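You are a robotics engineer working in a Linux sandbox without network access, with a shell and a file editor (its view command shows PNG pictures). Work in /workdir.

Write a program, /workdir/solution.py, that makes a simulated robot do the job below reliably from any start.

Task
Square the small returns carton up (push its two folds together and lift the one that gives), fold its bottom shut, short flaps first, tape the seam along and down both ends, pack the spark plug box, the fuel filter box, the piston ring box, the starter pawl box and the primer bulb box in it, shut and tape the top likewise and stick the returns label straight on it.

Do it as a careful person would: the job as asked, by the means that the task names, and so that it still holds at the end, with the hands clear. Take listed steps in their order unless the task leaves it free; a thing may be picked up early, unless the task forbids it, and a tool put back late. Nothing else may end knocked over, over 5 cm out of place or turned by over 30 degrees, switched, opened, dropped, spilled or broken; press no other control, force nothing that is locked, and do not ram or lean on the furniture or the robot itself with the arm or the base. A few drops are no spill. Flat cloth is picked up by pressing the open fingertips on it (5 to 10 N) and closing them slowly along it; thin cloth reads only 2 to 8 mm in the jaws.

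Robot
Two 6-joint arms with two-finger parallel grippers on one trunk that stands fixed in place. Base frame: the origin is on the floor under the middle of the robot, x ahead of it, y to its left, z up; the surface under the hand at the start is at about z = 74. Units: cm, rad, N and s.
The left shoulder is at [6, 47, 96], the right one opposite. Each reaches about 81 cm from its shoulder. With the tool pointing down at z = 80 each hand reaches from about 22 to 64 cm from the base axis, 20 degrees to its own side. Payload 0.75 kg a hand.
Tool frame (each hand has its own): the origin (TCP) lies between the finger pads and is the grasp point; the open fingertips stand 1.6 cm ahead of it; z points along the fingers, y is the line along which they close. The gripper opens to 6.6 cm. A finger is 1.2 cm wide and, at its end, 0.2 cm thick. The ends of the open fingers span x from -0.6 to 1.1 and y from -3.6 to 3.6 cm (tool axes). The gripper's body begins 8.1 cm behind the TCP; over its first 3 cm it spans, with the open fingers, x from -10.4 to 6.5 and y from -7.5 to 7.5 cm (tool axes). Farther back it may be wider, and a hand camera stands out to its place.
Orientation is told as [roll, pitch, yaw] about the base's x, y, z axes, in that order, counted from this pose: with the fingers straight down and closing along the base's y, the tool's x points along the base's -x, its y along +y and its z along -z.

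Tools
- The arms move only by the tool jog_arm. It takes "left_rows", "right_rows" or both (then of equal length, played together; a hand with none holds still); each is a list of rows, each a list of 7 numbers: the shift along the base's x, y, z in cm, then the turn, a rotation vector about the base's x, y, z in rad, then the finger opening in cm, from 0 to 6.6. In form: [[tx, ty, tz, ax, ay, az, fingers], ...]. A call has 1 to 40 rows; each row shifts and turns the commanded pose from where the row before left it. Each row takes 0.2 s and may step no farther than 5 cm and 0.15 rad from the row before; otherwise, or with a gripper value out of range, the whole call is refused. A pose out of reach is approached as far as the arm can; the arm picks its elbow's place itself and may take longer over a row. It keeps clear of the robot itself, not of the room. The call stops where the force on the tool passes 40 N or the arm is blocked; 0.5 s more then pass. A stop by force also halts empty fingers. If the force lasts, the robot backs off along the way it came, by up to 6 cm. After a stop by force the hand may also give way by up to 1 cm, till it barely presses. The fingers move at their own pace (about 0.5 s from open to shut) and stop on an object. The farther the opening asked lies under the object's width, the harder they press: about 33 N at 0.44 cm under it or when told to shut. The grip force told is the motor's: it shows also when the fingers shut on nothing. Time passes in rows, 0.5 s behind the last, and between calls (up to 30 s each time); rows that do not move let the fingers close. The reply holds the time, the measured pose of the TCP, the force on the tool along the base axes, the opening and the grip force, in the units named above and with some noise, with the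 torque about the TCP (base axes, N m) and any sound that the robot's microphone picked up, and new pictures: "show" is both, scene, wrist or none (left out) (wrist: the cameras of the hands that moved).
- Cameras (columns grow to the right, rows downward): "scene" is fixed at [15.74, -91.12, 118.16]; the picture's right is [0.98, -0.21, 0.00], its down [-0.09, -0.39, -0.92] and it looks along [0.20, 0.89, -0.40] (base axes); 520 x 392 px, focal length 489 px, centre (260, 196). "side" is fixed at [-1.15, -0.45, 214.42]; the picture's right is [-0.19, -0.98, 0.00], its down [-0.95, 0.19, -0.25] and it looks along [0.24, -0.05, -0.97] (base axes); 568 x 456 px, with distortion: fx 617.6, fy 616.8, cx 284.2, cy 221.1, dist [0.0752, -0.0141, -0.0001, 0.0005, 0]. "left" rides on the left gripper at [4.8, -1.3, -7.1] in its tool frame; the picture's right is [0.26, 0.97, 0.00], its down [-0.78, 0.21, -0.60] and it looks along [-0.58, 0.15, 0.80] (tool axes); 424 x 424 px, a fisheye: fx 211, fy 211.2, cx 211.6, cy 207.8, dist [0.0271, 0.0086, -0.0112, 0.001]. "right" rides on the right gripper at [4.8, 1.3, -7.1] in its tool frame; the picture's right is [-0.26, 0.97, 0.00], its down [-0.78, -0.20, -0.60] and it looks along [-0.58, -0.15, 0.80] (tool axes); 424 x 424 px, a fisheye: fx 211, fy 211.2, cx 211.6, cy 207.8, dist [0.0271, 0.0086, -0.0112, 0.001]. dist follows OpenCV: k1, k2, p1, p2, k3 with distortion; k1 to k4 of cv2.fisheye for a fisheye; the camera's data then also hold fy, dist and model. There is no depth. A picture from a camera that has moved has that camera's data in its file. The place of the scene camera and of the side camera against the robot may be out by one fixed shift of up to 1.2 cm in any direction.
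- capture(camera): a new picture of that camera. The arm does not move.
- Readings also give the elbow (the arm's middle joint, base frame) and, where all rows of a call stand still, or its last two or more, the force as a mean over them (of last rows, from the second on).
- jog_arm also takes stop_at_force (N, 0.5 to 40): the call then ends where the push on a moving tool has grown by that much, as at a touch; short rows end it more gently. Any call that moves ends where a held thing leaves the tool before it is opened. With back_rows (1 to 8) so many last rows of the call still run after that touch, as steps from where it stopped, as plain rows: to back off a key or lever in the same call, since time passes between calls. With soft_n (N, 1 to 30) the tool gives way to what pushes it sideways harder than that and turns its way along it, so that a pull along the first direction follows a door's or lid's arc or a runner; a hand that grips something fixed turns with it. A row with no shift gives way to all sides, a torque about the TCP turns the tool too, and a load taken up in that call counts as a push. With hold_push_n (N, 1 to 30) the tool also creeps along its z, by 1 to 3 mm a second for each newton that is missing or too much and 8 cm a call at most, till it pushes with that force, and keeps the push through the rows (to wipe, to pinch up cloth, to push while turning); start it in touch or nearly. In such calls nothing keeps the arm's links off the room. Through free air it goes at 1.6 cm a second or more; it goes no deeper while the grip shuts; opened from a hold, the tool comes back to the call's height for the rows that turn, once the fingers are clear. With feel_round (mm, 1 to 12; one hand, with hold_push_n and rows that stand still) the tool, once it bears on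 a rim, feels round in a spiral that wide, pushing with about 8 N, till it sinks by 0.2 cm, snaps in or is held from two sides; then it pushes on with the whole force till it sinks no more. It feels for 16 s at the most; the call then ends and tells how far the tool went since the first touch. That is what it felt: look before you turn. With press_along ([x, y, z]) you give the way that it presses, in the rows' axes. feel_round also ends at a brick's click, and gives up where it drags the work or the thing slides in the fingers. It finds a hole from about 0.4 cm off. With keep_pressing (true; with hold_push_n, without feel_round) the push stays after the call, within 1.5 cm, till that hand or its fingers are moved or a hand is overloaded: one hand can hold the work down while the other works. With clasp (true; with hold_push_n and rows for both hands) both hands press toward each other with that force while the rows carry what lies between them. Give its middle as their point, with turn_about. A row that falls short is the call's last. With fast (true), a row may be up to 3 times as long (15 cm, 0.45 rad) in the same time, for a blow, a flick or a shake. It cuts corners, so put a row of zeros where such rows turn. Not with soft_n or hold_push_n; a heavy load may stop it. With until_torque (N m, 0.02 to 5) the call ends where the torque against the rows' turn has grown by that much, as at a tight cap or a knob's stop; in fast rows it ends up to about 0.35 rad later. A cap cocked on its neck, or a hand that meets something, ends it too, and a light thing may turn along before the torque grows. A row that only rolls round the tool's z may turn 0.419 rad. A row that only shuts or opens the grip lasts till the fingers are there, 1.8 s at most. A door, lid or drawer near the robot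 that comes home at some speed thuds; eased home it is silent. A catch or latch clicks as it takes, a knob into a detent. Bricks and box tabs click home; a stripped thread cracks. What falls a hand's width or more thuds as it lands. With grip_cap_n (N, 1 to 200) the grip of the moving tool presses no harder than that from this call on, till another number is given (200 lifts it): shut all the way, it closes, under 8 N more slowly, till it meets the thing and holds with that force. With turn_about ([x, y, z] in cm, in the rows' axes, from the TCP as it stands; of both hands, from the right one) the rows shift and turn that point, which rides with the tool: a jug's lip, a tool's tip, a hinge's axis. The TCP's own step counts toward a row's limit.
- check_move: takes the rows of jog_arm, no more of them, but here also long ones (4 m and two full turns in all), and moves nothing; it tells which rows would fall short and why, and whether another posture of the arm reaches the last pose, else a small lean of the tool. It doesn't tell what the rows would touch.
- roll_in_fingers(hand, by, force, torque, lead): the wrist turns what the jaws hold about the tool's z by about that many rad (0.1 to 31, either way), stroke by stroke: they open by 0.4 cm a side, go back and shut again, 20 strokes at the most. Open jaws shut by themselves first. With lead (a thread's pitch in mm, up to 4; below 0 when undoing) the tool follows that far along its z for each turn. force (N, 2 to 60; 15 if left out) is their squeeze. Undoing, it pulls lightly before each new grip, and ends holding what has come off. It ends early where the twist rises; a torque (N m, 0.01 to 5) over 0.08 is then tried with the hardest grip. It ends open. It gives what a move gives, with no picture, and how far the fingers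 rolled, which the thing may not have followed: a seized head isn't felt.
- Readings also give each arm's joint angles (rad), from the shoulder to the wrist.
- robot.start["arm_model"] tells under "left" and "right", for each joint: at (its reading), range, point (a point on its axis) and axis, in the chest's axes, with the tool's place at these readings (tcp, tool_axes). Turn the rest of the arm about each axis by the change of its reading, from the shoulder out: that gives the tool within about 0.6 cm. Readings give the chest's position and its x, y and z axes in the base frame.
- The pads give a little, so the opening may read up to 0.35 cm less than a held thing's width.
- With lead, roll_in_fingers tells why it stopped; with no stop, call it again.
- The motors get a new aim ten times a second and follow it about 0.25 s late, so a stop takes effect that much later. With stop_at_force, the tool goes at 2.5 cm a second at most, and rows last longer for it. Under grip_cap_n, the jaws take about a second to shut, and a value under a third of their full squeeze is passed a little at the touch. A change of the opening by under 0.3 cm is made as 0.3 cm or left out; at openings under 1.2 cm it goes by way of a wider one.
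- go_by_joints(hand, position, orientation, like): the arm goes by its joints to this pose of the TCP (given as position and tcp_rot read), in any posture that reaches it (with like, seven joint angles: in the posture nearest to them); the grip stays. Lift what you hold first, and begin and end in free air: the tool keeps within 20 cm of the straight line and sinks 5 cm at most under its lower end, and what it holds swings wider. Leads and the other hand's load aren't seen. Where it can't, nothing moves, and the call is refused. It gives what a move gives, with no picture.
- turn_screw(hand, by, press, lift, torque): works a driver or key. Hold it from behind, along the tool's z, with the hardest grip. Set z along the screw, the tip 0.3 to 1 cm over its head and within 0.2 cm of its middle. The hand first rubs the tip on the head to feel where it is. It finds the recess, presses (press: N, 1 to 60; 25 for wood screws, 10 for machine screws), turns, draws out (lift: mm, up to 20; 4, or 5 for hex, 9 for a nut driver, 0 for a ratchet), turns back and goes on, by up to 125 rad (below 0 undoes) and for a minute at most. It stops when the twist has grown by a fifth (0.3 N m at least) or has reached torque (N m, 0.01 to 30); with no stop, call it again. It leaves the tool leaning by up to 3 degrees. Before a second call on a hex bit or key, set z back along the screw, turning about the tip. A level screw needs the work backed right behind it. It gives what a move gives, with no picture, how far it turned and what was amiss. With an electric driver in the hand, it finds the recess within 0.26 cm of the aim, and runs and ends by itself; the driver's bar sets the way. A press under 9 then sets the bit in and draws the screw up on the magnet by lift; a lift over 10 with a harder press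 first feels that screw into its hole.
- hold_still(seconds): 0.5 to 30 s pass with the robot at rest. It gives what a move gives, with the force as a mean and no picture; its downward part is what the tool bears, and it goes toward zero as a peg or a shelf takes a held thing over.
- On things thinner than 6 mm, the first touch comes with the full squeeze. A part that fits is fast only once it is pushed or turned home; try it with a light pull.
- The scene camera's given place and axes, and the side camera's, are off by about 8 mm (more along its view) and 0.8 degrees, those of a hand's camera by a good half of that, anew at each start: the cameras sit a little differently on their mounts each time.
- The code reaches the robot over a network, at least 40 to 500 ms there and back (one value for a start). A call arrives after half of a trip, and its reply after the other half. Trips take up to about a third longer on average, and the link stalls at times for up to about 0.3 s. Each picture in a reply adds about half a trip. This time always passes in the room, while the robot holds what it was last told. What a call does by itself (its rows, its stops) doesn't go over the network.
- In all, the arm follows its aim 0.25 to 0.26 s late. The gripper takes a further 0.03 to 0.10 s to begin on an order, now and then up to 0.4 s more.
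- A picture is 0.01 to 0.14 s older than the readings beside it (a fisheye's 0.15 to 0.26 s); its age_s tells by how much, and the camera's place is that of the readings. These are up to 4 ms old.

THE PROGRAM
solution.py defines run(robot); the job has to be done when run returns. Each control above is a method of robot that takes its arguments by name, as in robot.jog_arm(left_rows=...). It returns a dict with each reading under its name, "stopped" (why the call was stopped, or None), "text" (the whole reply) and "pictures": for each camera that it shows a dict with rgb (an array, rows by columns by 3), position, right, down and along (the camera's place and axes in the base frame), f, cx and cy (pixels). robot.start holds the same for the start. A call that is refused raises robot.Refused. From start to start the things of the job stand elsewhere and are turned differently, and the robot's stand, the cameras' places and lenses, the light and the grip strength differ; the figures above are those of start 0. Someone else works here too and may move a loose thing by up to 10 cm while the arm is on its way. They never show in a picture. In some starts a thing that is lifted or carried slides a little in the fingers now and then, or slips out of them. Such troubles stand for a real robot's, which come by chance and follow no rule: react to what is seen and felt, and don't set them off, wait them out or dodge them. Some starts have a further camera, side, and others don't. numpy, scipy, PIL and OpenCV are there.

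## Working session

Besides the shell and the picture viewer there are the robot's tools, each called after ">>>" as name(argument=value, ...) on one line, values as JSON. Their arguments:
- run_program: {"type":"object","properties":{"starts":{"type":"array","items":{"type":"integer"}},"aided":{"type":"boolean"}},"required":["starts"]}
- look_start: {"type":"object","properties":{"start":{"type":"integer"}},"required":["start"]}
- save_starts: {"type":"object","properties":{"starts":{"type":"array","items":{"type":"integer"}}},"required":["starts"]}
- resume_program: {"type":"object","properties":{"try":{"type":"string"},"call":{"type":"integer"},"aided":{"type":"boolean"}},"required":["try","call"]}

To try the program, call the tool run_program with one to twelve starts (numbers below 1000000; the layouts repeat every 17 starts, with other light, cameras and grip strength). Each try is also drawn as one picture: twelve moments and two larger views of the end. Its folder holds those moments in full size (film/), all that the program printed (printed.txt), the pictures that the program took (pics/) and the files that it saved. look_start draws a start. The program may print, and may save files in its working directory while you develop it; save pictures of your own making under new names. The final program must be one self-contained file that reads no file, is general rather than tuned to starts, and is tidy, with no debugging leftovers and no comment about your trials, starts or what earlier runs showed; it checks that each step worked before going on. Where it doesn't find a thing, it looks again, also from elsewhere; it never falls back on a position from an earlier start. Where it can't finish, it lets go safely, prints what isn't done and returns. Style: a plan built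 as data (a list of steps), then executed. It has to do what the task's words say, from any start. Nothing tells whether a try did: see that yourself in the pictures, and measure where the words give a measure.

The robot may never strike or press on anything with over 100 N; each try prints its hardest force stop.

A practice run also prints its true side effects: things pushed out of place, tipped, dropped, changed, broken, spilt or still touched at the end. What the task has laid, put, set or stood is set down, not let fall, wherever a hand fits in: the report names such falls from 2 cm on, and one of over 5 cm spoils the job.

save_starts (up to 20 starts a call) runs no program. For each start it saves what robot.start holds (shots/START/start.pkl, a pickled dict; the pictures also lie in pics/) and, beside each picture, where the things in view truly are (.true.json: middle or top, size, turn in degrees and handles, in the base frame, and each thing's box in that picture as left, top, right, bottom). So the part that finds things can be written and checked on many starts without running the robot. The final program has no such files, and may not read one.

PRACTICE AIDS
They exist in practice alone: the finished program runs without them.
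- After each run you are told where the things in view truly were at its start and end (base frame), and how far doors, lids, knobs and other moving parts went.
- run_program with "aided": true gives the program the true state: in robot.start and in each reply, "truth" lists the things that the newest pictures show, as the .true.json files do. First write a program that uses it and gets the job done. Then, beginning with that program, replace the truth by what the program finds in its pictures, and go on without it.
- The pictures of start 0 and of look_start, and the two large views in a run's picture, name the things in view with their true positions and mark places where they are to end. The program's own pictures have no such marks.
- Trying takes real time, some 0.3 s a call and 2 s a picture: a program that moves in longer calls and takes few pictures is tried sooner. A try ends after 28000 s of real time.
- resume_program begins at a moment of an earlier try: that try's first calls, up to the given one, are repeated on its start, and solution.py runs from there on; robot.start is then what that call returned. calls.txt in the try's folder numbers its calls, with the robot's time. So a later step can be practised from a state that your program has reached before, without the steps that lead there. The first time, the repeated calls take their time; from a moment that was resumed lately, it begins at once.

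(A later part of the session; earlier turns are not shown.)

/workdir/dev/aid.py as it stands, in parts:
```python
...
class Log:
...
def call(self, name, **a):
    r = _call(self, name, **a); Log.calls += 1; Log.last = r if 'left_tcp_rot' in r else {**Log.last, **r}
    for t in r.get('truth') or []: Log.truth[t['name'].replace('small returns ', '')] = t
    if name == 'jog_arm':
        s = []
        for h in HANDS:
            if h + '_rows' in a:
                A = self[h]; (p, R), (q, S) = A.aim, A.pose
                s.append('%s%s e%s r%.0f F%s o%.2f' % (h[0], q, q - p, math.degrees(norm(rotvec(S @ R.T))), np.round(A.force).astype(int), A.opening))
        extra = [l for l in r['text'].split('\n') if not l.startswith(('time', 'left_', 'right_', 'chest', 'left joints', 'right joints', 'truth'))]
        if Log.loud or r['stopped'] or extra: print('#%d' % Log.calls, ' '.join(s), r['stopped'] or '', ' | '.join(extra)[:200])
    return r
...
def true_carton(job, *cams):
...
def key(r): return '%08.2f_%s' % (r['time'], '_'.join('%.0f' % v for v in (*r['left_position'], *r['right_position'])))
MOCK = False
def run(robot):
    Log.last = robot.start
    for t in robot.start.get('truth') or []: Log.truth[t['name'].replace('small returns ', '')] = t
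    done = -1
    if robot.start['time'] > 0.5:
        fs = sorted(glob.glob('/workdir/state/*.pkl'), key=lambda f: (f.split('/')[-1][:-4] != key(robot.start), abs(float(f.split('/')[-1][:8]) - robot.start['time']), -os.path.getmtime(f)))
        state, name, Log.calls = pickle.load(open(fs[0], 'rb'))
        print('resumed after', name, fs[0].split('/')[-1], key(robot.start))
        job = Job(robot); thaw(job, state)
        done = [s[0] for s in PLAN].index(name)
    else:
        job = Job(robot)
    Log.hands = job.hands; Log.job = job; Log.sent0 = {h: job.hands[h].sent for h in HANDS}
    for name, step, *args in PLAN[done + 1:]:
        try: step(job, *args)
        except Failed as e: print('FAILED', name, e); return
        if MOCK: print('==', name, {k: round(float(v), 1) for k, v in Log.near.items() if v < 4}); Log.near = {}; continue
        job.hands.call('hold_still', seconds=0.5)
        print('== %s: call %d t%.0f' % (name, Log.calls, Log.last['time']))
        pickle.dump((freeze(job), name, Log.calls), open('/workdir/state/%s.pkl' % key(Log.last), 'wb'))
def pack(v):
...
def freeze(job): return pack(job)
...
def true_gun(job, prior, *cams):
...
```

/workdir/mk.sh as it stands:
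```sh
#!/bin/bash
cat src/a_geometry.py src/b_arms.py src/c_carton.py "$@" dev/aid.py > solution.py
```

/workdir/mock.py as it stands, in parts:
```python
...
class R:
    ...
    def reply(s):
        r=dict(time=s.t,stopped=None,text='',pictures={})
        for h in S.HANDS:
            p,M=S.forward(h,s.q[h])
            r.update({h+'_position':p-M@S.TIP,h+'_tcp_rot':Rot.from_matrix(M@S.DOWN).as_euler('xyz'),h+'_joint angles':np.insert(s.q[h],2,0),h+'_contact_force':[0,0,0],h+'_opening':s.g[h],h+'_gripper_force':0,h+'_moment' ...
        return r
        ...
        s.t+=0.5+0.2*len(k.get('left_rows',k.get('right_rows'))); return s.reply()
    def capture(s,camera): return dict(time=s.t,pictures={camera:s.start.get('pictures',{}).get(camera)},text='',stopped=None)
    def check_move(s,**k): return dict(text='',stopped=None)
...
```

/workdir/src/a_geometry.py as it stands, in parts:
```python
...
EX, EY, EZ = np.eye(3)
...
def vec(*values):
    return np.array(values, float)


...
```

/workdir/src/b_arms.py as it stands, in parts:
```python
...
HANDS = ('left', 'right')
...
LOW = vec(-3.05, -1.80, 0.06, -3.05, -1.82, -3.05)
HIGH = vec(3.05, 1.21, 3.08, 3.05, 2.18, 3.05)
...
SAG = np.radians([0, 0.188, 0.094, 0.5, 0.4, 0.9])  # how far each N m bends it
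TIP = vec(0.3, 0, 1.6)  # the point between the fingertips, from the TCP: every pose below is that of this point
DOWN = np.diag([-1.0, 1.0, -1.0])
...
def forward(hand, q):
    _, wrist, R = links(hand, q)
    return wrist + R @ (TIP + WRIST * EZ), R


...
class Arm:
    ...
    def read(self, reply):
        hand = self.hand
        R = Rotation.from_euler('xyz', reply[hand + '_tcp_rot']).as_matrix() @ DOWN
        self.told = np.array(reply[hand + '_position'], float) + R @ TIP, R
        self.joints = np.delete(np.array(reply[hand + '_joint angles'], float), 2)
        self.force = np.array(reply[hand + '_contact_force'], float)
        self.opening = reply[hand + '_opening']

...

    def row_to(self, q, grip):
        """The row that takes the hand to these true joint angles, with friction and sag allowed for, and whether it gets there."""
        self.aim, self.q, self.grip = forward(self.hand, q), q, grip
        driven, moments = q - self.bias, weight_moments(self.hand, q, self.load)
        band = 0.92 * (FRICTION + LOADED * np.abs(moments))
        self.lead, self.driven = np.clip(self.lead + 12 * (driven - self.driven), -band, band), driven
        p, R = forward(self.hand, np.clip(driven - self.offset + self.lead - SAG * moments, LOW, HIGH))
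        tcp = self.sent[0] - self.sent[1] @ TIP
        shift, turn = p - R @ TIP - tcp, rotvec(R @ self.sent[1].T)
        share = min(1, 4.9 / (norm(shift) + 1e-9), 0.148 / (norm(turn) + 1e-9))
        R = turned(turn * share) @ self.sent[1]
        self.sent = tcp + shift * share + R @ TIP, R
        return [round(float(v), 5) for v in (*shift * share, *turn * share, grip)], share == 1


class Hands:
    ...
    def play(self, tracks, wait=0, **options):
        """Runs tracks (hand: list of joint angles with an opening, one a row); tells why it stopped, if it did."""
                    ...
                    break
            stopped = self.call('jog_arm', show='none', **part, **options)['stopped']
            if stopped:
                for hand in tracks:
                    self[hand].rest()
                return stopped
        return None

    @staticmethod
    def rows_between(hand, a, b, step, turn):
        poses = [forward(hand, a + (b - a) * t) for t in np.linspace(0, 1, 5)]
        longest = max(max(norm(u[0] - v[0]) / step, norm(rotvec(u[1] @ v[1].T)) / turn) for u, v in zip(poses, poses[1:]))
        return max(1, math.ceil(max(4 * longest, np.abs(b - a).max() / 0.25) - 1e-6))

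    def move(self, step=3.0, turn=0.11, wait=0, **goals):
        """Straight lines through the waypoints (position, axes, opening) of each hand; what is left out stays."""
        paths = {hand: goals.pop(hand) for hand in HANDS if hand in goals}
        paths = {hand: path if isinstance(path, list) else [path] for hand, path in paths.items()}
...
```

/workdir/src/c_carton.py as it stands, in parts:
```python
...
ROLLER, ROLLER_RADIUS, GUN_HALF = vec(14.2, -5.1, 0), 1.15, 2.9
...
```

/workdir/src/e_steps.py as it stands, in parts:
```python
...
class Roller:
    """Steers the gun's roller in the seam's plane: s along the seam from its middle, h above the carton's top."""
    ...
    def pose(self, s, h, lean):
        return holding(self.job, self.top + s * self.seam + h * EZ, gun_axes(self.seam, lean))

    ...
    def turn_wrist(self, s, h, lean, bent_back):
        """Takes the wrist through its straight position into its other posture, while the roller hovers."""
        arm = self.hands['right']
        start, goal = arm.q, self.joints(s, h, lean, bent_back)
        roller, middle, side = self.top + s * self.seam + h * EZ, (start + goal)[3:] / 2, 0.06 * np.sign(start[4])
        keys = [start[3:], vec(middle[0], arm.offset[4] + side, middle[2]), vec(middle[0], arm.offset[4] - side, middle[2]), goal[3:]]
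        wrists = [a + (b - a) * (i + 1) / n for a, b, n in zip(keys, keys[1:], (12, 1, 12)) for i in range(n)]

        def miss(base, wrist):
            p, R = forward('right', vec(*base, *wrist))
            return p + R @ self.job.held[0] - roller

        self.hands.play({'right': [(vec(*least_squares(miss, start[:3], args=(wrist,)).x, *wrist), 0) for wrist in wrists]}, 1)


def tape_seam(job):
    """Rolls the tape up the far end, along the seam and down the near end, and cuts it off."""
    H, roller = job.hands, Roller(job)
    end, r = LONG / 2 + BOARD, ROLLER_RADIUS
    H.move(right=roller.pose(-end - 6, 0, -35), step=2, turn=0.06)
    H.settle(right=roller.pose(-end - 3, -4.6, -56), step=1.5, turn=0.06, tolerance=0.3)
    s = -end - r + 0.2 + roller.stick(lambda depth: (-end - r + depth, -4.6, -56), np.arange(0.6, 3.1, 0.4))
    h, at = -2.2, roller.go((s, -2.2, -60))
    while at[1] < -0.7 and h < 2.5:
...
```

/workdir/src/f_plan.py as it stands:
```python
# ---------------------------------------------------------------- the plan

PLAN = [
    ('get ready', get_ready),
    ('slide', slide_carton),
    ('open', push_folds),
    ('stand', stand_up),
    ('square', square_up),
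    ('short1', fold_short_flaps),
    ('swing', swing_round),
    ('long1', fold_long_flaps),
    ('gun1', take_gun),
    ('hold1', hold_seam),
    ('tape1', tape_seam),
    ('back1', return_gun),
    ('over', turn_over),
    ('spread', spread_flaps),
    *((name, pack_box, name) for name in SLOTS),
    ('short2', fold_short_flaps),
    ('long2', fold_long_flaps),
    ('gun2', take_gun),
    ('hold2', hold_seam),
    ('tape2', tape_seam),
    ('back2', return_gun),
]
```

```bash
cd /workdir && grep -vE '^#' runs/033_start0/printed.txt | cut -c1-200 | head -40; echo; awk '/== long1/,/== back1/' runs/033_start0/printed.txt | cut -c1-230 | head -90
```

```text
resumed after open 00030.30_39_12_78_42_-12_89.pkl 00030.30_39_12_78_42_-12_89
   CARTON#31 [40.7 -0.4 86.9] x az 77.9 el -0.0 z [   0    0 -100] angle 71.9  fit 0.06 
== stand: call 32 t49
   CARTON#38 [38.4  0.3 86.8] x az 51.8 el 0.0 z [   0    0 -100] angle 129.7  fit 0.05 
   CARTON#44 [38.2  0.3 86.9] x az 63.6 el 0.0 z [   0    0 -100] angle 95.6  fit 0.05 
== square: call 45 t102
   CARTON#57 [38.2  0.3 86.8] x az 62.7 el -0.0 z [   0    0 -100] angle 88.8 fb-1 rb90 bb-1 lb92 fit 0.07 
== short1: call 58 t151
   CARTON#70 [38.  -2.3 86.8] x az 132.8 el 0.0 z [   0    0 -100] angle 87.4 fb-1 ft1 rb90 bb-1 lb92 fit 0.07 
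== swing: call 71 t175
   CARTON#83 [38.  -2.3 86.8] x az 132.0 el 0.0 z [   0    0 -100] angle 87.7 fb47 ft2 rb90 bb49 lb92 fit 0.10 
== long1: call 84 t225
   held [-21.6  -3.9  -2.3] [ 0.6  0.4 -0.9]
== gun1: call 95 t247
== hold1: call 102 t257
== tape1: call 148 t330
   held [-22.5  -3.7   2.9] [-0.4 13.6 -0.7]
== back1: call 161 t355
   CARTON#175 [29.1 -3.5 86.8] x az 113.6 el -0.0 z [   0    0 -100] angle 90.2 fb52 ft1 rb89 bb52 lb92 fit 0.07 
== over: call 176 t393
   CARTON#187 [29.1 -3.5 86.8] x az 113.6 el -0.0 z [   0    0 -100] angle 90.2 fb52 ft1 rb89 bb52 bt-28 lb92 fit 0.07 
== spread: call 188 t413
   CARTON#210 [32.8 -5.3 86.8] x az 133.9 el -0.0 z [   0    0 -100] angle 87.4 fb53 ft-3 rb90 rt0 bb52 bt-28 lb92 fit 0.09 
== piston ring box: call 211 t444
WARN right [ 33.  -45.3  78. ] margin 0.37 [ 0.1 -0.1  2.7 -0.6  0.1  0.8] [ 0.1  0.   2.7 -2.   0.1  2.1]
WARN right [ 33.5 -45.2  80.5] margin 0.38 [ 0.1  0.1  2.7 -2.6  0.1  2.1] [ 0.1 -0.1  2.7 -0.6  0.1  0.3]
   CARTON#231 [28.8 16.6 86.7] x az 111.1 el -1.6 z [   4   -2 -100] angle 87.4 fb51 ft-3 rb89 rt0 bb52 bt6 lb92 fit 0.07 
== starter pawl box: call 232 t476
WARN right [29.9 17.5 86.1] margin -0.02 [ 1.3  1.   0.5 -0.4  1.1  0.9] [ 1.3  1.1  0.4 -0.4  1.2  0.9]
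WARN right [30.3 17.6 85. ] margin -0.07 [ 1.3  1.1  0.4 -0.4  1.2  0.9] [ 1.3  1.1  0.4 -0.4  1.2  0.9]
WARN right [30.7 17.7 84. ] margin -0.12 [ 1.3  1.1  0.4 -0.4  1.2  0.9] [ 1.3  1.2  0.4 -0.4  1.2  0.9]
WARN right [31.  17.8 82.9] margin -0.17 [ 1.3  1.2  0.4 -0.4  1.2  0.9] [ 1.3  1.2  0.4 -0.4  1.2  0.9]
FAILED primer bulb box the right hand cannot get there

== long1: call 84 t225
#85 r[ 47.5 -34.1  89.2] e[ 0.2 -0.2  0.2] r0 F[-5 -1  0] o4.59  
#86 r[ 47.4 -33.7  80.1] e[0.1 0.2 0.1] r0 F[2 0 2] o4.59  
#87 r[ 47.3 -33.9  80. ] e[0. 0. 0.] r0 F[ 6  1 -1] o4.59  
#88 r[ 47.4 -33.9  75. ] e[ 0.1 -0.   0. ] r0 F[2 1 1] o4.59  
#89 r[ 47.4 -33.9  75. ] e[ 0.1 -0.  -0. ] r0 F[2 0 8] o2.17  
#90 r[ 57.7 -32.   93.5] e[ 0.  -0.1  0.3] r1 F[1 0 2] o2.17  
#91 r[ 57.7 -32.   93.5] e[ 0.  -0.1  0.4] r1 F[0 0 3] o2.17  
#92 r[ 60.2 -30.8 104.5] e[-0.1  0.  -0.4] r1 F[ 5 -2 -6] o2.17  
#93 r[ 60.3 -30.8 104.9] e[ 0. -0. -0.] r0 F[ 4 -1 -6] o2.17  
   held [-21.6  -3.9  -2.3] [ 0.6  0.4 -0.9]
== gun1: call 95 t247
#96 l[ 33.4   2.5 102.2] e[ 0.1 -0.4  0.9] r1 F[-2  5 -1] o6.60  
#97 l[33.1  3.  98.8] e[-0.2  0.1 -0. ] r0 F[ 1 -2  4] o6.60  
#98 l[33.4  3.1 98.8] e[ 0.1  0.2 -0. ] r0 F[-2  4  0] o6.60  
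#99 l[33.4  2.8 99. ] e[ 0.1 -0.1  0.2] r1 F[-1  2  0] o6.60  
#100 l[33.2  3.1 98.6] e[-0.1  0.2 -0.2] r0 F[ 2 -2  1] o6.60  
#101 l[33.5  2.7 92.2] e[ 0.2 -0.2  2.1] r3 F[-4  5 18] o6.53  
== hold1: call 102 t257
#103 r[ 61.8 -25.5 107.3] e[-0.2 -0.2  0. ] r1 F[ 0  0 -7] o2.17  
#104 r[ 63.  -26.5  96.2] e[ 0.  -0.1  0.2] r1 F[-4  0 -2] o2.17  
#105 r[ 61.6 -25.5  96.3] e[ 0.3 -1.   0.3] r2 F[ 8 -2 -6] o2.17  
#106 r[ 61.5 -25.5  96.3] e[ 0.5 -1.2  0.4] r2 F[ 8 -4 -6] o2.17  
#107 r[ 61.4 -25.4  96.4] e[ 0.6 -1.5  0.5] r3 F[ 8 -4 -6] o2.17  
#108 r[ 61.2 -25.2  96.4] e[ 0.7 -1.5  0.5] r3 F[ 9 -4 -5] o2.21  
#109 r[ 60.9 -24.8  96.5] e[ 0.7 -1.5  0.5] r3 F[ 9 -4 -7] o2.26  
#110 r[ 60.6 -24.6  96.5] e[ 0.7 -1.5  0.5] r4 F[10 -5 -6] o2.30  
#111 r[ 60.3 -24.3  96.5] e[ 0.6 -1.5  0.5] r4 F[10 -5 -8] o2.37  
#112 r[ 60.4 -24.1  97.2] e[ 0.5 -1.1  0.2] r5 F[ 2 -4 -9] o2.44  
#113 r[ 60.5 -24.2  98.7] e[ 0.5 -1.1  0.2] r4 F[ 3 -4 -9] o2.44  
#114 r[ 60.5 -24.2 100.1] e[ 0.6 -1.2  0.1] r4 F[ 3 -4 -9] o2.44  
#115 r[ 60.5 -23.8 107.5] e[-0.1 -0.1  0.2] r1 F[ 0 -1 -9] o2.44  
#116 r[ 56.6 -16.2 114.1] e[ 8.4 -6.2 -2.9] r30 F[ 6  2 -4] o2.18  right hand out of reach, approached as far as the arm can: row 13 (row 13: the arm can't take that pose from this posture; short by 0.9 cm and 0.052 rad)
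#117 r[ 55.9 -15.3 113.6] e[ 8.4 -6.1 -2.7] r29 F[ 1  0 -3] o2.17  
#118 r[ 55.9 -15.3 113.6] e[ 8.4 -6.1 -0.3] r29 F[ 1  0 -3] o2.17  right hand out of reach, approached as far as the arm can: row 1 (row 1: the arm can't take that pose from this posture; short by 0.5 cm and 0.0 rad)
#119 r[ 55.9 -15.4 113.4] e[ 8.4 -6.2  0. ] r30 F[ 1  0 -2] o2.17  
#120 r[ 55.9 -15.4 113.4] e[ 8.4 -6.2  0.5] r30 F[ 0 -1  0] o2.17  right hand out of reach, approached as far as the arm can: row 1 (row 1: the arm can't take that pose from this posture; short by 0.6 cm and 0.0 rad)
#121 r[ 56.1 -15.7 113.3] e[ 8.5 -6.5  0.9] r30 F[3 0 3] o2.17  
#122 r[ 56.3 -16.1 113.1] e[ 8.7 -6.9  1.1] r31 F[ 4 -2  6] o2.17  
#123 r[ 53.5 -12.6 111.4] e[ 9.5 -7.3  0.4] r31 F[ 0 -2  0] o2.17  right hand out of reach, approached as far as the arm can: row 9 (row 9: joint 4 at its end (1 is at the shoulder); short by 0.8 cm and 0.017 rad)
#124 l[33.1  3.  94.9] e[-0.2  0.1 -0.2] r0 F[ 1 -1 -3] o6.60  
#125 l[42.2  1.7 94.2] e[0.1 0.3 0.3] r1 F[-8  5 -1] o6.60  
#126 l[42.   1.  92.7] e[-0.1 -0.4  2.6] r3 F[ 5 -4 20] o6.57  
#127 r[ 53.2 -12.2 111.6] e[ 18.3 -17.    0.5] r44 F[ 6 -3  5] o2.24  right hand out of reach, approached as far as the arm can: row 3 (row 3: joint 4 at its end (1 is at the shoulder); short by 0.8 cm and 0.017 rad)
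#128 r[ 52.8 -11.6 111.6] e[ 24.1 -23.3   1.4] r54 F[ 7 -3  7] o2.25  right hand out of reach, approached as far as the arm can: row 3 (row 3: joint 4 at its end (1 is at the shoulder); short by 0.8 cm and 0.017 rad)
#129 r[ 52.5 -11.3 111.7] e[ 29.9 -29.7   2.7] r69 F[ 7 -3  8] o2.27  right hand out of reach, approached as far as the arm can: row 2 (row 2: joint 4 at its end (1 is at the shoulder); short by 0.5 cm and 0.017 rad)
#130 r[ 52.3 -11.1 111.7] e[ 34.5 -34.9  10.9] r97 F[ 7 -2  9] o2.27  right hand out of reach, approached as far as the arm can: row 2 (row 2: joint 4 at its end (1 is at the shoulder); short by 0.6 cm and 0.017 rad)
#131 r[ 53.9 -12.8 112.2] e[ 35.  -35.5  11.4] r99 F[-2  0 -2] o2.18  
#132 r[ 54.2 -13.3 112.5] e[ 35.1 -35.5  11.7] r99 F[-2 -1 -3] o2.18  
#133 r[ 54.6 -13.7 112.5] e[ 35.1 -35.6  11.8] r99 F[-1  0 -3] o2.17  
#134 r[ 54.9 -14.1 112.6] e[ 35.1 -35.6  11.8] r98 F[-2 -1 -3] o2.17  
#135 r[ 55.2 -14.5 112.7] e[ 35.  -35.7  11.9] r98 F[-3 -1 -4] o2.17  
#136 r[ 55.5 -14.9 112.8] e[ 35.  -35.7  12. ] r98 F[-4 -2 -3] o2.17  
#137 r[ 55.8 -15.4 112.8] e[ 35.  -35.8  12. ] r98 F[-5 -3 -3] o2.17  
#138 r[ 56.1 -15.7 112.8] e[ 35.  -35.7  12. ] r98 F[-4 -2 -4] o2.17  
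#139 r[ 57.  -16.4 112.2] e[ 35.3 -35.8  12.5] r98 F[ 0  0 -3] o2.17  
#140 r[ 57.7 -17.1 111.4] e[ 35.3 -35.7  12.2] r98 F[ 0  0 -3] o2.17  
#141 r[ 58.6 -17.6 119.7] e[ 25.7 -24.6  -2.4] r86 F[-2  0 -7] o2.17  right hand out of reach, approached as far as the arm can: row 12 (row 12: joint 6 at its end (1 is at the shoulder); short by 1.2 cm and 0.017 rad)
#142 l[41.9  1.6 95.1] e[-0.2  0.2 -0. ] r1 F[ 0  0 -2] o6.60  
#143 l[ 41.4  14.4 100.2] e[-0.1  0.3  0. ] r1 F[ 6 -3  0] o6.60  
#144 l[ 26.7  30.3 102.8] e[-0.3  0.3 -0.2] r1 F[ 3 -2  2] o6.60  
#145 r[ 64.2 -25.1 119.3] e[ 17.6 -16.8  -1.3] r72 F[-7  0 -7] o2.17  right hand out of reach, approached as far as the arm can: row 7 (row 7: joint 6 at its end (1 is at the shoulder); short by 0.7 cm and 0.017 rad)
#146 r[ 65.5 -26.8 118.8] e[ 9.1 -7.7  4.6] r38 F[-6  0 -7] o2.17  right hand out of reach, approached as far as the arm can: row 1 (row 1: joint 6 at its end (1 is at the shoulder); short by 1.2 cm and 0.035 rad)
#147 r[ 66.  -27.2 120.6] e[ 8.1 -6.5  2.8] r45 F[-6 -1 -6] o2.17  right hand out of reach, approached as far as the arm can: row 2 (row 2: joint 6 at its end (1 is at the shoulder); short by 1.1 cm and 0.035 rad)
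== tape1: call 148 t330
#149 r[ 70.5 -37.2 106. ] e[ 9.2 -6.5  0.2] r46 F[-7  2 -5] o2.17  
#150 r[ 68.9 -35.4 106.9] e[ 7.6 -4.6  1.1] r45 F[ 8 -1 -4] o2.17  
#151 r[ 67.4 -33.7 108.3] e[ 6.1 -3.   2.5] r43 F[ 6  0 -5] o2.17  
#152 r[ 65.8 -32.2 109.6] e[ 4.5 -1.5  3.8] r42 F[ 7 -1 -5] o2.17  
   held [-22.5  -3.7   2.9] [-0.4 13.6 -0.7]
#154 r[ 62.4 -32.3 100.5] e[ 5.2 -1.2  3.6] r43 F[ 4  0 -4] o2.17  
#155 r[ 62.5 -32.3  99.8] e[ 5.4 -1.2  4.8] r43 F[ 0  0 -3] o2.17  
#156 r[ 48.7 -36.4  76.4] e[ 3.4 -2.7  2. ] r42 F[ 1  0 -2] o2.17  
#157 r[ 48.7 -36.4  76.4] e[ 3.4 -2.8  2. ] r42 F[0 0 0] o2.17  
#158 r[ 48.8 -36.5  76.4] e[ 3.4 -2.8  2. ] r42 F[2 0 0] o4.58  
#159 r[ 47.8 -35.5  89.4] e[ 2.5 -1.8  1. ] r41 F[ 0  1 -2] o4.58  
#160 r[ 29.  -35.6 102. ] e[ 2.  -5.6 -1. ] r40 F[3 2 2] o4.58  
== back1: call 161 t355
```

```bash
cd /workdir && cat dev/g2.py | sed -n 1,87p; cut -c1-170 runs/028_start0/printed.txt | head -50
```

```text
def tape0(job):
    pass
def roller_now(job):
    p, R = job.hands['right'].pose
    return p + R @ job.held[0]
class Pass:
    def __init__(self, job):
        c = job.carton
        self.job, self.x, self.top = job, unit(c.R[:, 0] * vec(1, 1, 0)), c.p + RIM * EZ
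    def at(self, s, h, lean): return holding(self.job, self.top + s * self.x + h * EZ, gun_axes(self.x, lean))
    def now(self):
        m = roller_now(self.job) - self.top
        return vec(m @ self.x, m[2])
    def go(self, *pts, step=0.5, look=True):
        job = self.job; H = job.hands
        H.move(right=[self.at(*p) for p in pts], step=step, turn=0.05, wait=1)
        m = self.now(); q, S = H['right'].pose
        t = true_gun(job, S @ job.held[1], 'side') if look else None
        tr = t[0] + t[1] @ ROLLER - self.top if t else vec(0, 0, 0)
        print('     cmd', np.array(pts[-1]), 'kin %.2f %.2f' % tuple(m), 'true %.2f %.2f lat %.2f' % (tr @ self.x, tr[2], tr @ np.cross(EZ, self.x)))
        return m
def tape1(job):
    H = job.hands; P = Pass(job)
    A = H['right']; A.load = 0.45, vec(-10, -1.5, -2.5)
    H.settle(right=P.at(-14, -5, -58), step=1.5, turn=0.06); gun_now(job, 'scene', 'side'); H.settle(right=P.at(-14, -5, -58))
    o = A.opening
    P.go((-11.1, -5, -58))
    m = P.go((-11.1, -2, -60)); h = -2
    for _ in range(5):
        h += min(1.5, 1.5 - m[1]); m = P.go((-11.1, h, -60 if m[1] < -1 else -48))
        if m[1] > 1.2: break
    tw = max(0, A.opening - o) * 15
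    P.go((-10.5 + tw, 2.0 + tw / 2, -30))
    m = P.go((-10.5 + tw, -0.8, -20))
    for s, lean in ((-8, -10), (-4, 0), (1, 5)):
        m = P.go((s, np.clip(m[1] - 2.0, -1.8, -0.2), lean))
    true_carton(job, 'scene')
def tape2(job):
    H, c = job.hands, job.carton; P = Pass(job)
    n = np.cross(P.x, EZ); R = tool(leaning(-n, 45), x=n)
    at = P.top + n * 5.5 + 0.6 * abs(R[2, 0]) * EZ
    H.move(left=(H['left'].aim[0] + 5 * EZ,), step=0.8, wait=1)
    true_carton(job, 'scene')
    H.move(left=[(H['left'].aim[0] + 12 * n,), (at + 4 * EZ + 6 * n, R), (at + 2 * EZ,)]); H.move(left=(at - 1.6 * EZ,), step=0.8, wait=1)
    true_carton(job, 'scene', 'side')
def carry(hand, wrist, point, at, q):
    """Joint angles with these three of the wrist that bring a point of the hand to a place."""
    return vec(*least_squares(lambda a: (lambda p, R: p + R @ point - at)(*forward(hand, vec(*a, *wrist))), q[:3]).x, *wrist)
def flip(job):
    H = job.hands; P = Pass(job); A = H['right']; m = P.now()
    P.go((m[0], 3.0, 5), look=False)
    a = A.q; r = A.aim[0] + A.aim[1] @ job.held[0]
    b = inverse('right', *P.at(m[0], 3.0, 28), vec(*a[:3], 0, -0.4, 2.6))[0]
    print(np.round(a, 2).tolist(), np.round(b, 2).tolist())
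    mid = (a + b)[3:] / 2; o = A.offset[4]
    keys = [a[3:], vec(mid[0], o + 0.06, mid[2]), vec(mid[0], o - 0.06, mid[2]), b[3:]]
    for u, v, n in zip(keys, keys[1:], (10, 1, 10)):
        H.play({'right': [(carry('right', u + (v - u) * (i + 1) / n, job.held[0], r, a), 0) for i in range(n)]}, 1)
        print('   joints', np.round(A.joints + A.offset, 2).tolist(), 'want', np.round(A.q, 2).tolist(), P.now()); gun_now(job, 'scene', update=False)
    P.go((m[0] - 1, 2.0, 28)); P.go((m[0] - 1, -1, 28))
def tape3(job):
    H = job.hands; P = Pass(job); m = P.now()
    for s, lean in ((5, 28), (8, 30), (9.5, 32)):
        m = P.go((s, np.clip(m[1] - 2.0, -1.8, -0.2), lean))
    m = P.go((10.5, -0.7, 35), (11.5, -0.7, 45)); m = P.go((11.5, -1.0, 62))
    m = P.go((9.3, -1.0, 62))
    for h in (-3, -6): m = P.go((np.clip(m[0] - 1.8, 9, 11), h, 62))
    true_carton(job, 'scene', 'side')
def tape4(job):
    H = job.hands; P = Pass(job); m = P.now()
    for lean in (50, 40, 32): m = P.go((10.5, m[1], lean))
    P.go((14, m[1], 30)); P.go((16, m[1], 30)); P.go((18, m[1], 30))
    P.go((18, 10, 30), step=2)
    true_carton(job, 'scene', 'side', 'right')
def farlook(job):
    H = job.hands; P = Pass(job)
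    H.move(right=P.at(18, 5, 75), step=2, turn=0.06)
    for z, lean in ((-5, 75), (-12.4, 75), (-12.4, 68), (-12.4, 62)):
        a = H['right'].aim; b = P.at(12.5, z, lean)
        r = H.call('check_move', right_rows=[[*((b[0] - b[1] @ TIP) - (a[0] - a[1] @ TIP)), *rotvec(b[1] @ a[1].T), 0]])
        print(z, lean, b[0], r['text'][:300])
    H.move(right=P.at(16, -2, 75), step=2, turn=0.06, wait=1); peek(job, 'right', 'scene')
    m = P.go((13, -1.5, 76))
    for s in (10.5, 9.7, 8.9, 8.1): m = P.go((s, -1.5, 76))
    for h in (-3.5, -6): m = P.go((8.1, h, 76))
    P.go((16, -5, 76)); P.go((16, 8, 40), step=2); peek(job, 'right', 'scene')
PLAN += [('tape0', tape0), ('tape1', tape1), ('tape2', tape2), ('flip', flip), ('tape3', tape3), ('tape4', tape4), ('farlook', farlook)]
resumed after tape0 00355.70_33_0_94_63_-18_105.pkl 00355.70_33_0_94_63_-18_105
#171 r[ 70.5 -19.   96.1] e[-0.1  0.   0.7] r1 F[-8 -2 -1] o2.17  
#172 r[ 70.6 -19.1  95.3] e[-0. -0. -0.] r0 F[-8  0 -2] o2.17  
   roller [ 51.1 -10.2  86.6] in carton [-13.9   0.2   0.3] w az -121.7 el 1.0 in tool [-22.7  -3.4  -2.7] [-0.3 -0.6 -1.2]
#175 r[ 70.7 -19.2  95.7] e[-0.  -0.2 -0.1] r1 F[-9  0 -2] o2.17  
#176 r[ 70.7 -19.1  95.8] e[-0.  -0.1 -0. ] r0 F[-7 -1 -2] o2.17  
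#177 r[ 68.9 -18.9  96.3] e[ 0.7 -1.3  0.4] r2 F[11 -2 -6] o2.17  heard: rip
     cmd [-11.1  -5.  -58. ] kin -12.42 -4.90 true -12.55 -4.99 lat 0.44
#179 r[ 69.  -18.8  98.1] e[ 0.5 -1.1  0. ] r2 F[ 4 -2 -8] o2.18  heard: rip
     cmd [-11.1  -2.  -60. ] kin -12.36 -2.75 true -12.58 -3.21 lat 0.37
#181 r[ 69.1 -18.8  99.6] e[ 0.6 -1.1  0.1] r2 F[ 4 -1 -8] o2.18  
     cmd [-11.1  -0.5 -60. ] kin -12.36 -1.07 true -12.56 -1.50 lat 0.37
#183 r[ 68.9 -18.3 101.3] e[ 0.4 -0.6  0.2] r1 F[ 2 -1 -6] o2.18  
     cmd [-11.1   1.  -60. ] kin -11.70 1.20 true -11.81 0.76 lat 0.07
#185 r[ 62.  -14.  111.7] e[ 0.1 -0.2 -0.2] r1 F[ 9  2 -5] o2.17  
     cmd [-10.3   2.1 -30. ] kin -10.27 2.13 true -10.25 2.44 lat 0.41
#187 r[ 59.1 -12.3 112.3] e[ 0.  -0.2  1. ] r2 F[ 6  2 -1] o2.17  heard: rip
     cmd [-10.3  -0.8 -20. ] kin -9.73 0.60 true -9.43 1.19 lat 0.10
#189 r[ 53.9  -9.4 113.9] e[-0.  -0.3  1.5] r3 F[6 3 1] o2.17  heard: rip, rip
     cmd [ -8.   -1.4 -10. ] kin -7.25 0.42 true -6.79 1.16 lat -0.08
#191 r[ 47.1  -5.3 115.1] e[-0.  -0.2  1.9] r3 F[5 2 3] o2.17  heard: rip, rip
     cmd [-4.  -1.6  0. ] kin -3.54 0.38 true -3.02 1.10 lat -0.17
#193 r[ 41.   -1.8 115.3] e[-0.1 -0.3  2. ] r3 F[5 2 3] o2.17  heard: rip, rip
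     cmd [ 1.  -1.6  5. ] kin 1.38 0.32 true 2.04 1.09 lat -0.36
   CARTON#195 [39.1 -3.3 86.8] x az 149.5 el 0.0 z [   0    0 -100] angle 87.4 fb90 ft2 rb90 bb90 lb93 fit 0.09 
== tape1: call 196 t389
#197 l[33.1  0.2 95.2] e[-0.  -0.  -0.3] r0 F[ 1  0 -3] o6.60  
   CARTON#198 [39.2 -3.2 86.8] x az 149.5 el -0.0 z [   0    0 -100] angle 87.4 fb90 ft2 rb90 bb90 lb93 fit 0.08 
#199 l[42.   1.5 94.3] e[ 0.1  0.1 -0.1] r0 F[-6  4 -1] o6.60  
#200 l[41.9  0.9 92.5] e[ 0.  -0.5  1.6] r2 F[ 5 -4 16] o6.60  
   CARTON#202 [39.2 -3.3 86.8] x az 149.5 el 0.0 z [   0    0 -100] angle 87.4 fb90 ft2 rb90 bb90 lb93 fit 0.06 
== tape2: call 203 t399
#204 r[ 40.9  -1.1 118.2] e[0.2 0.1 0.3] r1 F[ 1  0 -7] o2.17  
     cmd [1.6 3.  5. ] kin 1.83 3.30 true 0.00 0.00 lat 0.00
[0.85, 0.04, 1.81, 2.54, 0.35, 0.51] [1.1, 0.03, 1.85, 0.17, -0.33, 2.52]
#205 r[ 38.9   4.6 117.2] e[0.2 0.1 0.1] r1 F[ 0  0 -3] o2.17  
   joints [0.99, 0.14, 1.58, 1.35, 0.02, 1.54] want [1.0, 0.13, 1.59, 1.35, 0.01, 1.51] [1.9 3. ]
   roller [36.8 -1.8 95.8] in carton [ 2.8  0.1 -9. ] w az -121.5 el 11.1 in tool [-21.8  -4.   -3.1] [ 0.6 -1.9 -0.3]
#207 r[ 38.8   4.5 116.9] e[ 0.1  0.2 -0.2] r2 F[ 2  2 -4] o2.17  
   joints [1.03, 0.14, 1.6, 1.36, -0.09, 1.52] want [1.04, 0.13, 1.61, 1.35, -0.11, 1.51] [2.1 2.7]
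   roller [36.7 -1.6 95.5] in carton [ 3.   0.1 -8.6] w az -127.4 el 10.0 in tool [-21.8  -4.1  -2.9] [-1.1 -1.7 -0. ]
#209 r[ 33.1   3.6 116.9] e[0.2 0.1 0. ] r1 F[ 3  6 -5] o2.17  
   joints [1.09, 0.04, 1.84, 0.13, -0.32, 2.57] want [1.1, 0.03, 1.85, 0.17, -0.33, 2.52] [1.9 2.9]
   roller [36.6 -2.  95.6] in carton [ 2.8 -0.3 -8.8] w az -120.5 el 1.9 in tool [-21.7  -3.9  -3.2] [ 0.2 -2.2 -0.1]
#211 r[ 33.7   3.  115.9] e[0.  0.1 0.1] r1 F[ 0  1 -2] o2.17  
     cmd [ 0.6  2.  28. ] kin 1.03 1.96 true 1.84 2.67 lat 0.10
#213 r[ 33.7   2.8 114.3] e[ 0.  -0.1  1.5] r2 F[-1  0  5] o2.17  heard: rip
     cmd [ 0.6 -1.  28. ] kin 0.53 0.44 true 1.43 1.10 lat -0.07
== flip: call 215 t413
#216 r[ 29.9   5.1 114.1] e[ 0.  -0.   1.8] r2 F[ 0 -4  2] o2.17  heard: rip
```

```bash
cd /workdir && python - <<'EOF'
s=open('src/e_steps.py').read()
a=s.index("        roller, middle, side = self.top")
b=s.index("def tape_seam(job):")
new='''        roller, middle, side = self.top + s * self.seam + h * EZ, (start + goal)[3:] / 2, 0.11 * np.sign(start[4])
        before, after = (vec(middle[0], arm.offset[4] + k * side, middle[2]) for k in (1, -1))

        def miss(base, wrist):
            p, R = forward('right', vec(*base, *wrist))
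            return p + R @ self.job.held[0] - roller

        def hovering(wrist):
            return vec(*least_squares(miss, start[:3], args=(wrist,)).x, *wrist)

        self.hands.play({'right': [(hovering(wrist), 0) for wrist in np.linspace(start[3:], before, 12)[1:]]})
        self.hands.by_joints('right', hovering(after))
        self.hands.play({'right': [(hovering(wrist), 0) for wrist in np.linspace(after, goal[3:], 12)[1:]]}, 1)


'''
s=s[:a]+new+s[b:]
open('src/e_steps.py','w').write(s)
s=open('src/b_arms.py').read()
s=s.replace('''    def row_to(self, q, grip):
        """The row that takes the hand to these true joint angles, with friction and sag allowed for, and whether it gets there."""
        self.aim, self.q, self.grip = forward(self.hand, q), q, grip
''','''    def command(self, q):
        """The joint angles to ask for in order to get these true ones, with friction and sag allowed for."""
        self.aim, self.q = forward(self.hand, q), q
''')
s=s.replace('''        p, R = forward(self.hand, np.clip(driven - self.offset + self.lead - SAG * moments, LOW, HIGH))
''','''        return np.clip(driven - self.offset + self.lead - SAG * moments, LOW, HIGH)

    def row_to(self, q, grip):
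        """The row that takes the hand to these true joint angles, and whether it gets there."""
        self.grip = grip
        p, R = forward(self.hand, self.command(q))
''')
s=s.replace('''    @staticmethod
    def rows_between''','''    def by_joints(self, hand, q):
        """The robot's own move by its joints, which may change the arm's posture."""
        joints = self[hand].command(q)
        p, R = self[hand].sent = forward(hand, joints)
        self.call('go_by_joints', hand=hand, position=(p - R @ TIP).tolist(), orientation=Rotation.from_matrix(R @ DOWN).as_euler('xyz').tolist(),
                  like=np.insert(joints, 2, 0).tolist())

    @staticmethod
    def rows_between''')
open('src/b_arms.py','w').write(s)
m=open('mock.py').read()
m=m.replace("    def capture(","""    def go_by_joints(s,hand,position,orientation,like):
        s.c[hand]=np.delete(np.array(like),2); s.q[hand]=s.c[hand].copy(); return s.reply()
    def capture(""")
open('mock.py','w').write(m)
a=open('dev/aid.py').read()
a=a.replace("    if name == 'jog_arm':\n        s = []\n        for h in HANDS:\n            if h + '_rows' in a:","    if name in ('jog_arm', 'go_by_joints'):\n        s = []\n        for h in HANDS:\n            if h + '_rows' in a or a.get('hand') == h:")
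a=a.replace("'left joints', 'right joints', 'truth'","'left joints', 'right joints', 'truth', 'stops so far', 'stopped in'")
a+='''
_go = Roller.go
def go(self, *points, **k):
    m = _go(self, *points, **k); job = self.job
    if MOCK or not TRACE: return m
    t = true_gun(job, job.hands['right'].pose[1] @ job.held[1], 'side')
    tr = t[0] + t[1] @ ROLLER - self.top if t else vec(0, 0, 0)
    print('     cmd', np.array(points[-1]), 'kin %.2f %.2f' % tuple(m), 'true %.2f %.2f lat %.2f' % (tr @ self.seam, tr[2], tr @ np.cross(EZ, self.seam)), np.round(job.hands['right'].joints[3:], 2).tolist())
    if TRACE > 1:
        class J: pass
        j = J(); j.hands = job.hands; j.carton = copy.deepcopy(job.carton); true_carton(j, 'scene', 'side')
    return m
Roller.go = go
TRACE = 2
STOP = 'back1'
'''
a=a.replace("        pickle.dump((freeze(job)","        if name == STOP: pickle.dump((freeze(job), name, Log.calls), open('/workdir/state/%s.pkl' % key(Log.last), 'wb')); return\n        pickle.dump((freeze(job)")
open('dev/aid.py','w').write(a)
EOF
./mk.sh dev/truth_eyes.py src/e_steps.py src/f_plan.py; for m in 36.5; do MATX=$m python mock.py - 2>&1| grep -vE '^#' | grep -v 'WARN.* 0\.[0-9]* \[' |cut -c1-200 | sed -n 9,14p; done; sed -n '100,104p' runs/033_start0/calls.txt
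```

```text
== gun1 {}
== hold1 {}
== tape1 {}
== back1 {}
== over {}
== spread {}
100 253.2 s jog_arm
101 256.2 s jog_arm
102 257.2 s hold_still
103 260.6 s jog_arm
104 262.9 s jog_arm
```

>>> resume_program(try="033_start0", call=102, aided=true)

```text
start 0: the program ran to its end; ended at 396 s after 166 calls; force stops 0; side effects: none; picture: runs/034_start0/film.png
truly, at the start (base frame, cm): spark plug box middle [31.5, 33.1, 75.3], turned 164.0 degrees; small returns carton inside top [40.7, 3.6, 82.0], turned -96.0 degrees; fuel filter box middle [41.8, 29.2, 75.7], turned -172.0 degrees; piston ring box middle [31.1, -32.0, 75.0], turned -162.0 degrees; starter pawl box middle [32.7, -45.3, 75.2], turned -3.0 degrees; primer bulb box middle [44.4, -26.8, 75.6], turned -94.0 degrees; returns label middle [57.4, 33.2, 81.5], turned -53.0 degrees; small returns carton left bottom flap middle [37.0, 7.5, 75.0], turned to 0.0 degrees (shut 90.0, open 0.0); small returns carton back bottom flap middle [34.8, -10.9, 75.3], turned to 0.0 degrees (shut 90.0, open 0.0); small returns carton left wall middle [45.4, 6.7, 75.0], turned to 2.0 degrees (shut 90.0, open 0.0); small returns carton right bottom flap middle [34.8, -14.4, 74.6], turned to -0.0 degrees (shut 90.0, open 0.0); small returns carton front bottom flap middle [36.2, 4.0, 74.4], turned to 0.0 degrees (shut 90.0, open 0.0); small returns carton back wall middle [43.6, -11.8, 75.3], turned to 178.0 degrees (shut 90.0, open 0.0); small returns carton right wall middle [43.3, -15.3, 74.6], turned to 2.0 degrees (shut 90.0, open 0.0); small returns carton left top flap middle [53.9, 5.8, 75.0], turned to 0.0 degrees (shut 90.0, open 0.0); label feeder middle [59.5, 34.8, 77.7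], turned -53.0 degrees
truly, at the end (base frame, cm): small returns carton middle [30.2, 8.8, 86.8], turned -129.0 degrees; spark plug box middle [31.5, 33.1, 75.3], turned 164.0 degrees; small returns carton inside top [36.2, 4.0, 91.3], turned -129.0 degrees; fuel filter box middle [41.8, 29.2, 75.7], turned -172.0 degrees; piston ring box middle [31.1, -32.0, 75.0], turned -162.0 degrees; starter pawl box middle [32.7, -45.3, 75.2], turned -3.0 degrees; primer bulb box middle [37.6, -25.1, 75.6], turned -101.0 degrees; returns label middle [57.4, 33.2, 81.5], turned -53.0 degrees; small returns carton front bottom flap middle [32.5, 7.0, 94.3], turned to 51.5 degrees (shut 90.0, open 0.0); small returns carton left bottom flap middle [40.5, 9.7, 91.3], turned to 92.9 degrees (shut 90.0, open 0.0); small returns carton left wall middle [43.0, 12.5, 86.8], turned to 87.4 degrees (shut 90.0, open 0.0); small returns carton right wall middle [29.0, -5.0, 86.8], turned to 87.4 degrees (shut 90.0, open 0.0); small returns carton right bottom flap middle [31.5, -2.1, 91.5], turned to 89.8 degrees (shut 90.0, open 0.0); small returns carton back bottom flap middle [39.4, 0.6, 94.2], turned to 52.9 degrees (shut 90.0, open 0.0); small returns carton front top flap middle [30.2, 8.8, 78.0], turned to 0.4 degrees (shut 90.0, open 0.0); small returns carton left top flap middle [43.0, 12.5, 78.4], turned to 0.0 degrees (shut 90.0, open 0.0)
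truly, parts that move: small returns carton left bottom flap turns from 90 (shut) to 0 (open) degrees: 0 at the start, 0 to 153.1 on the way, 92.9 at the end; small returns carton back bottom flap turns from 90 (shut) to 0 (open) degrees: 0 at the start, -1.2 to 90.3 on the way, 52.9 at the end; small returns carton left wall turns from 90 (shut) to 0 (open) degrees: 2 at the start, 2 to 130.9 on the way, 87.4 at the end; small returns carton right bottom flap turns from 90 (shut) to 0 (open) degrees: -0 at the start, -0 to 148.6 on the way, 89.8 at the end; small returns carton front bottom flap turns from 90 (shut) to 0 (open) degrees: 0 at the start, -1 to 90.3 on the way, 51.5 at the end; small returns carton back wall turns from 90 (shut) to 0 (open) degrees: 178 at the start, 49.1 to 178 on the way, 92.6 at the end; small returns carton right wall turns from 90 (shut) to 0 (open) degrees: 2 at the start, 2 to 130.9 on the way, 87.4 at the end; small returns carton left top flap turns from 90 (shut) to 0 (open) degrees: 0 at the start, 0 to 0 on the way, 0 at the end
0 [36.   3.2 86.8] x az 49.3 el -0.0 z [   0    0 -100] angle 88.3 fb62 ft2 rb89 bb59 bt1 lb99 fit 0.08 
#231 r[ 22.   19.  102.4] e[ 0.3 -0.4  2.7] r4 F[-1  7  1] o2.31  
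     cmd [ 7.7 -2.7 73. ] kin 6.73 0.79 true 5.48 4.00 lat -3.23 [1.22, -0.92, 0.77]
   CARTON#234 [36.1  3.2 86.8] x az 49.8 el -0.0 z [   0    0 -100] angle 88.2 fb62 ft2 rb89 bb59 bt1 lb99 fit 0.08 
#235 r[ 21.6  18.5 102.2] e[-0.8 -0.1  3.1] r5 F[-4 10  2] o2.41  
     cmd [ 7.4 -4.6 69. ] kin 7.08 -0.30 true 5.46 4.05 lat -3.21 [1.18, -0.92, 0.86]
   CARTON#238 [36.1  3.2 86.8] x az 49.8 el -0.0 z [   0    0 -100] angle 88.2 fb62 ft2 rb89 bb59 bt1 lb99 fit 0.08 
#239 r[ 33.    6.3 122.2] e[ 0.1 -0.7  0.2] r2 F[ 1  7 -4] o2.17  
     cmd [ 4  9 28] kin 3.95 9.06 true 4.11 8.47 lat -2.84 [1.51, -0.55, 1.18]
   CARTON#242 [36.   3.2 86.8] x az 49.5 el 0.0 z [   0    0 -100] angle 88.3 fb62 ft2 rb89 bb59 bt1 lb99 fit 0.07 
#243 l[41.8  1.5 95. ] e[-0.3  0.1 -0.1] r1 F[ 0 -1 -2] o6.60  
#244 l[ 41.4  14.3 100.3] e[-0.1  0.2  0.1] r1 F[ 6 -4  0] o6.60  
#245 l[ 26.8  30.2 102.9] e[-0.2  0.2 -0.1] r1 F[ 3 -3  2] o6.60  
#246 r[ 46.5  -8.7 121. ] e[-0.1 -0.4  0.4] r1 F[ 4  4 -4] o2.17  
     cmd [-6  7  0] kin -6.16 7.41 true -6.04 6.54 lat -2.93 [0.42, -0.15, 2.71]
   CARTON#249 [36.   3.8 86.8] x az 51.4 el -0.1 z [   0    0 -100] angle 87.4 fb51 rb89 bb52 lb92 fit 0.08 
#250 r[ 52.8 -15.3 118.8] e[-0.1 -0.4  0.4] r1 F[-5 -2 -5] o2.17  
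#251 r[ 54.2 -14.2 118.5] e[-0.2 -0.4  0.5] r1 F[-4 -1 -3] o2.17  
#252 r[ 56.2 -19.5 114.3] e[-0.2 -0.3  0.1] r1 F[ 6  3 -5] o2.17  
#253 r[ 57.5 -21.1 118.2] e[-0.3 -0.4  0.4] r1 F[ 1  0 -7] o2.17  
     cmd [-14   8 -25] kin -14.20 8.28 true -13.75 7.35 lat -2.94 [2.15, 0.5, 1.35]
   CARTON#256 [36.   3.8 86.8] x az 51.4 el -0.0 z [   0    0 -100] angle 87.4 fb51 rb89 bb52 lb92 fit 0.08 
== tape1: call 257 t372
#258 r[ 61.2 -30.9 106.3] e[-0.1 -0.2  0.5] r1 F[-6  1 -4] o2.17  
#259 r[ 61.2 -30.8 105.7] e[-0.  -0.  -0.1] r0 F[-5  1 -3] o2.17  
   held [-22.3  -4.2   1.2] [-1.1  9.2 -0.2]
#261 r[ 57.3 -31.1  96.8] e[-0.1  0.1 -0.1] r1 F[ 0  1 -3] o2.17  
#262 r[ 57.3 -31.1  94.8] e[-0.2  0.1 -0.1] r1 F[-1  0 -2] o2.17  
#263 r[ 45.9 -32.8  74.9] e[0.3 0.6 0.4] r2 F[0 2 6] o2.17  
#264 r[ 45.9 -32.8  74.9] e[0.3 0.6 0.4] r2 F[1 3 8] o2.17  
#265 r[ 45.6 -33.1  74.5] e[-0.   0.2  0. ] r1 F[0 0 2] o4.58  
#266 r[ 45.4 -33.   88.2] e[-0.2  0.3 -0.3] r1 F[ 0  0 -3] o4.58  
#267 r[ 26.7 -29.8 102.9] e[-0.3  0.2 -0.1] r1 F[2 2 1] o4.58  
== back1: call 268 t396
```

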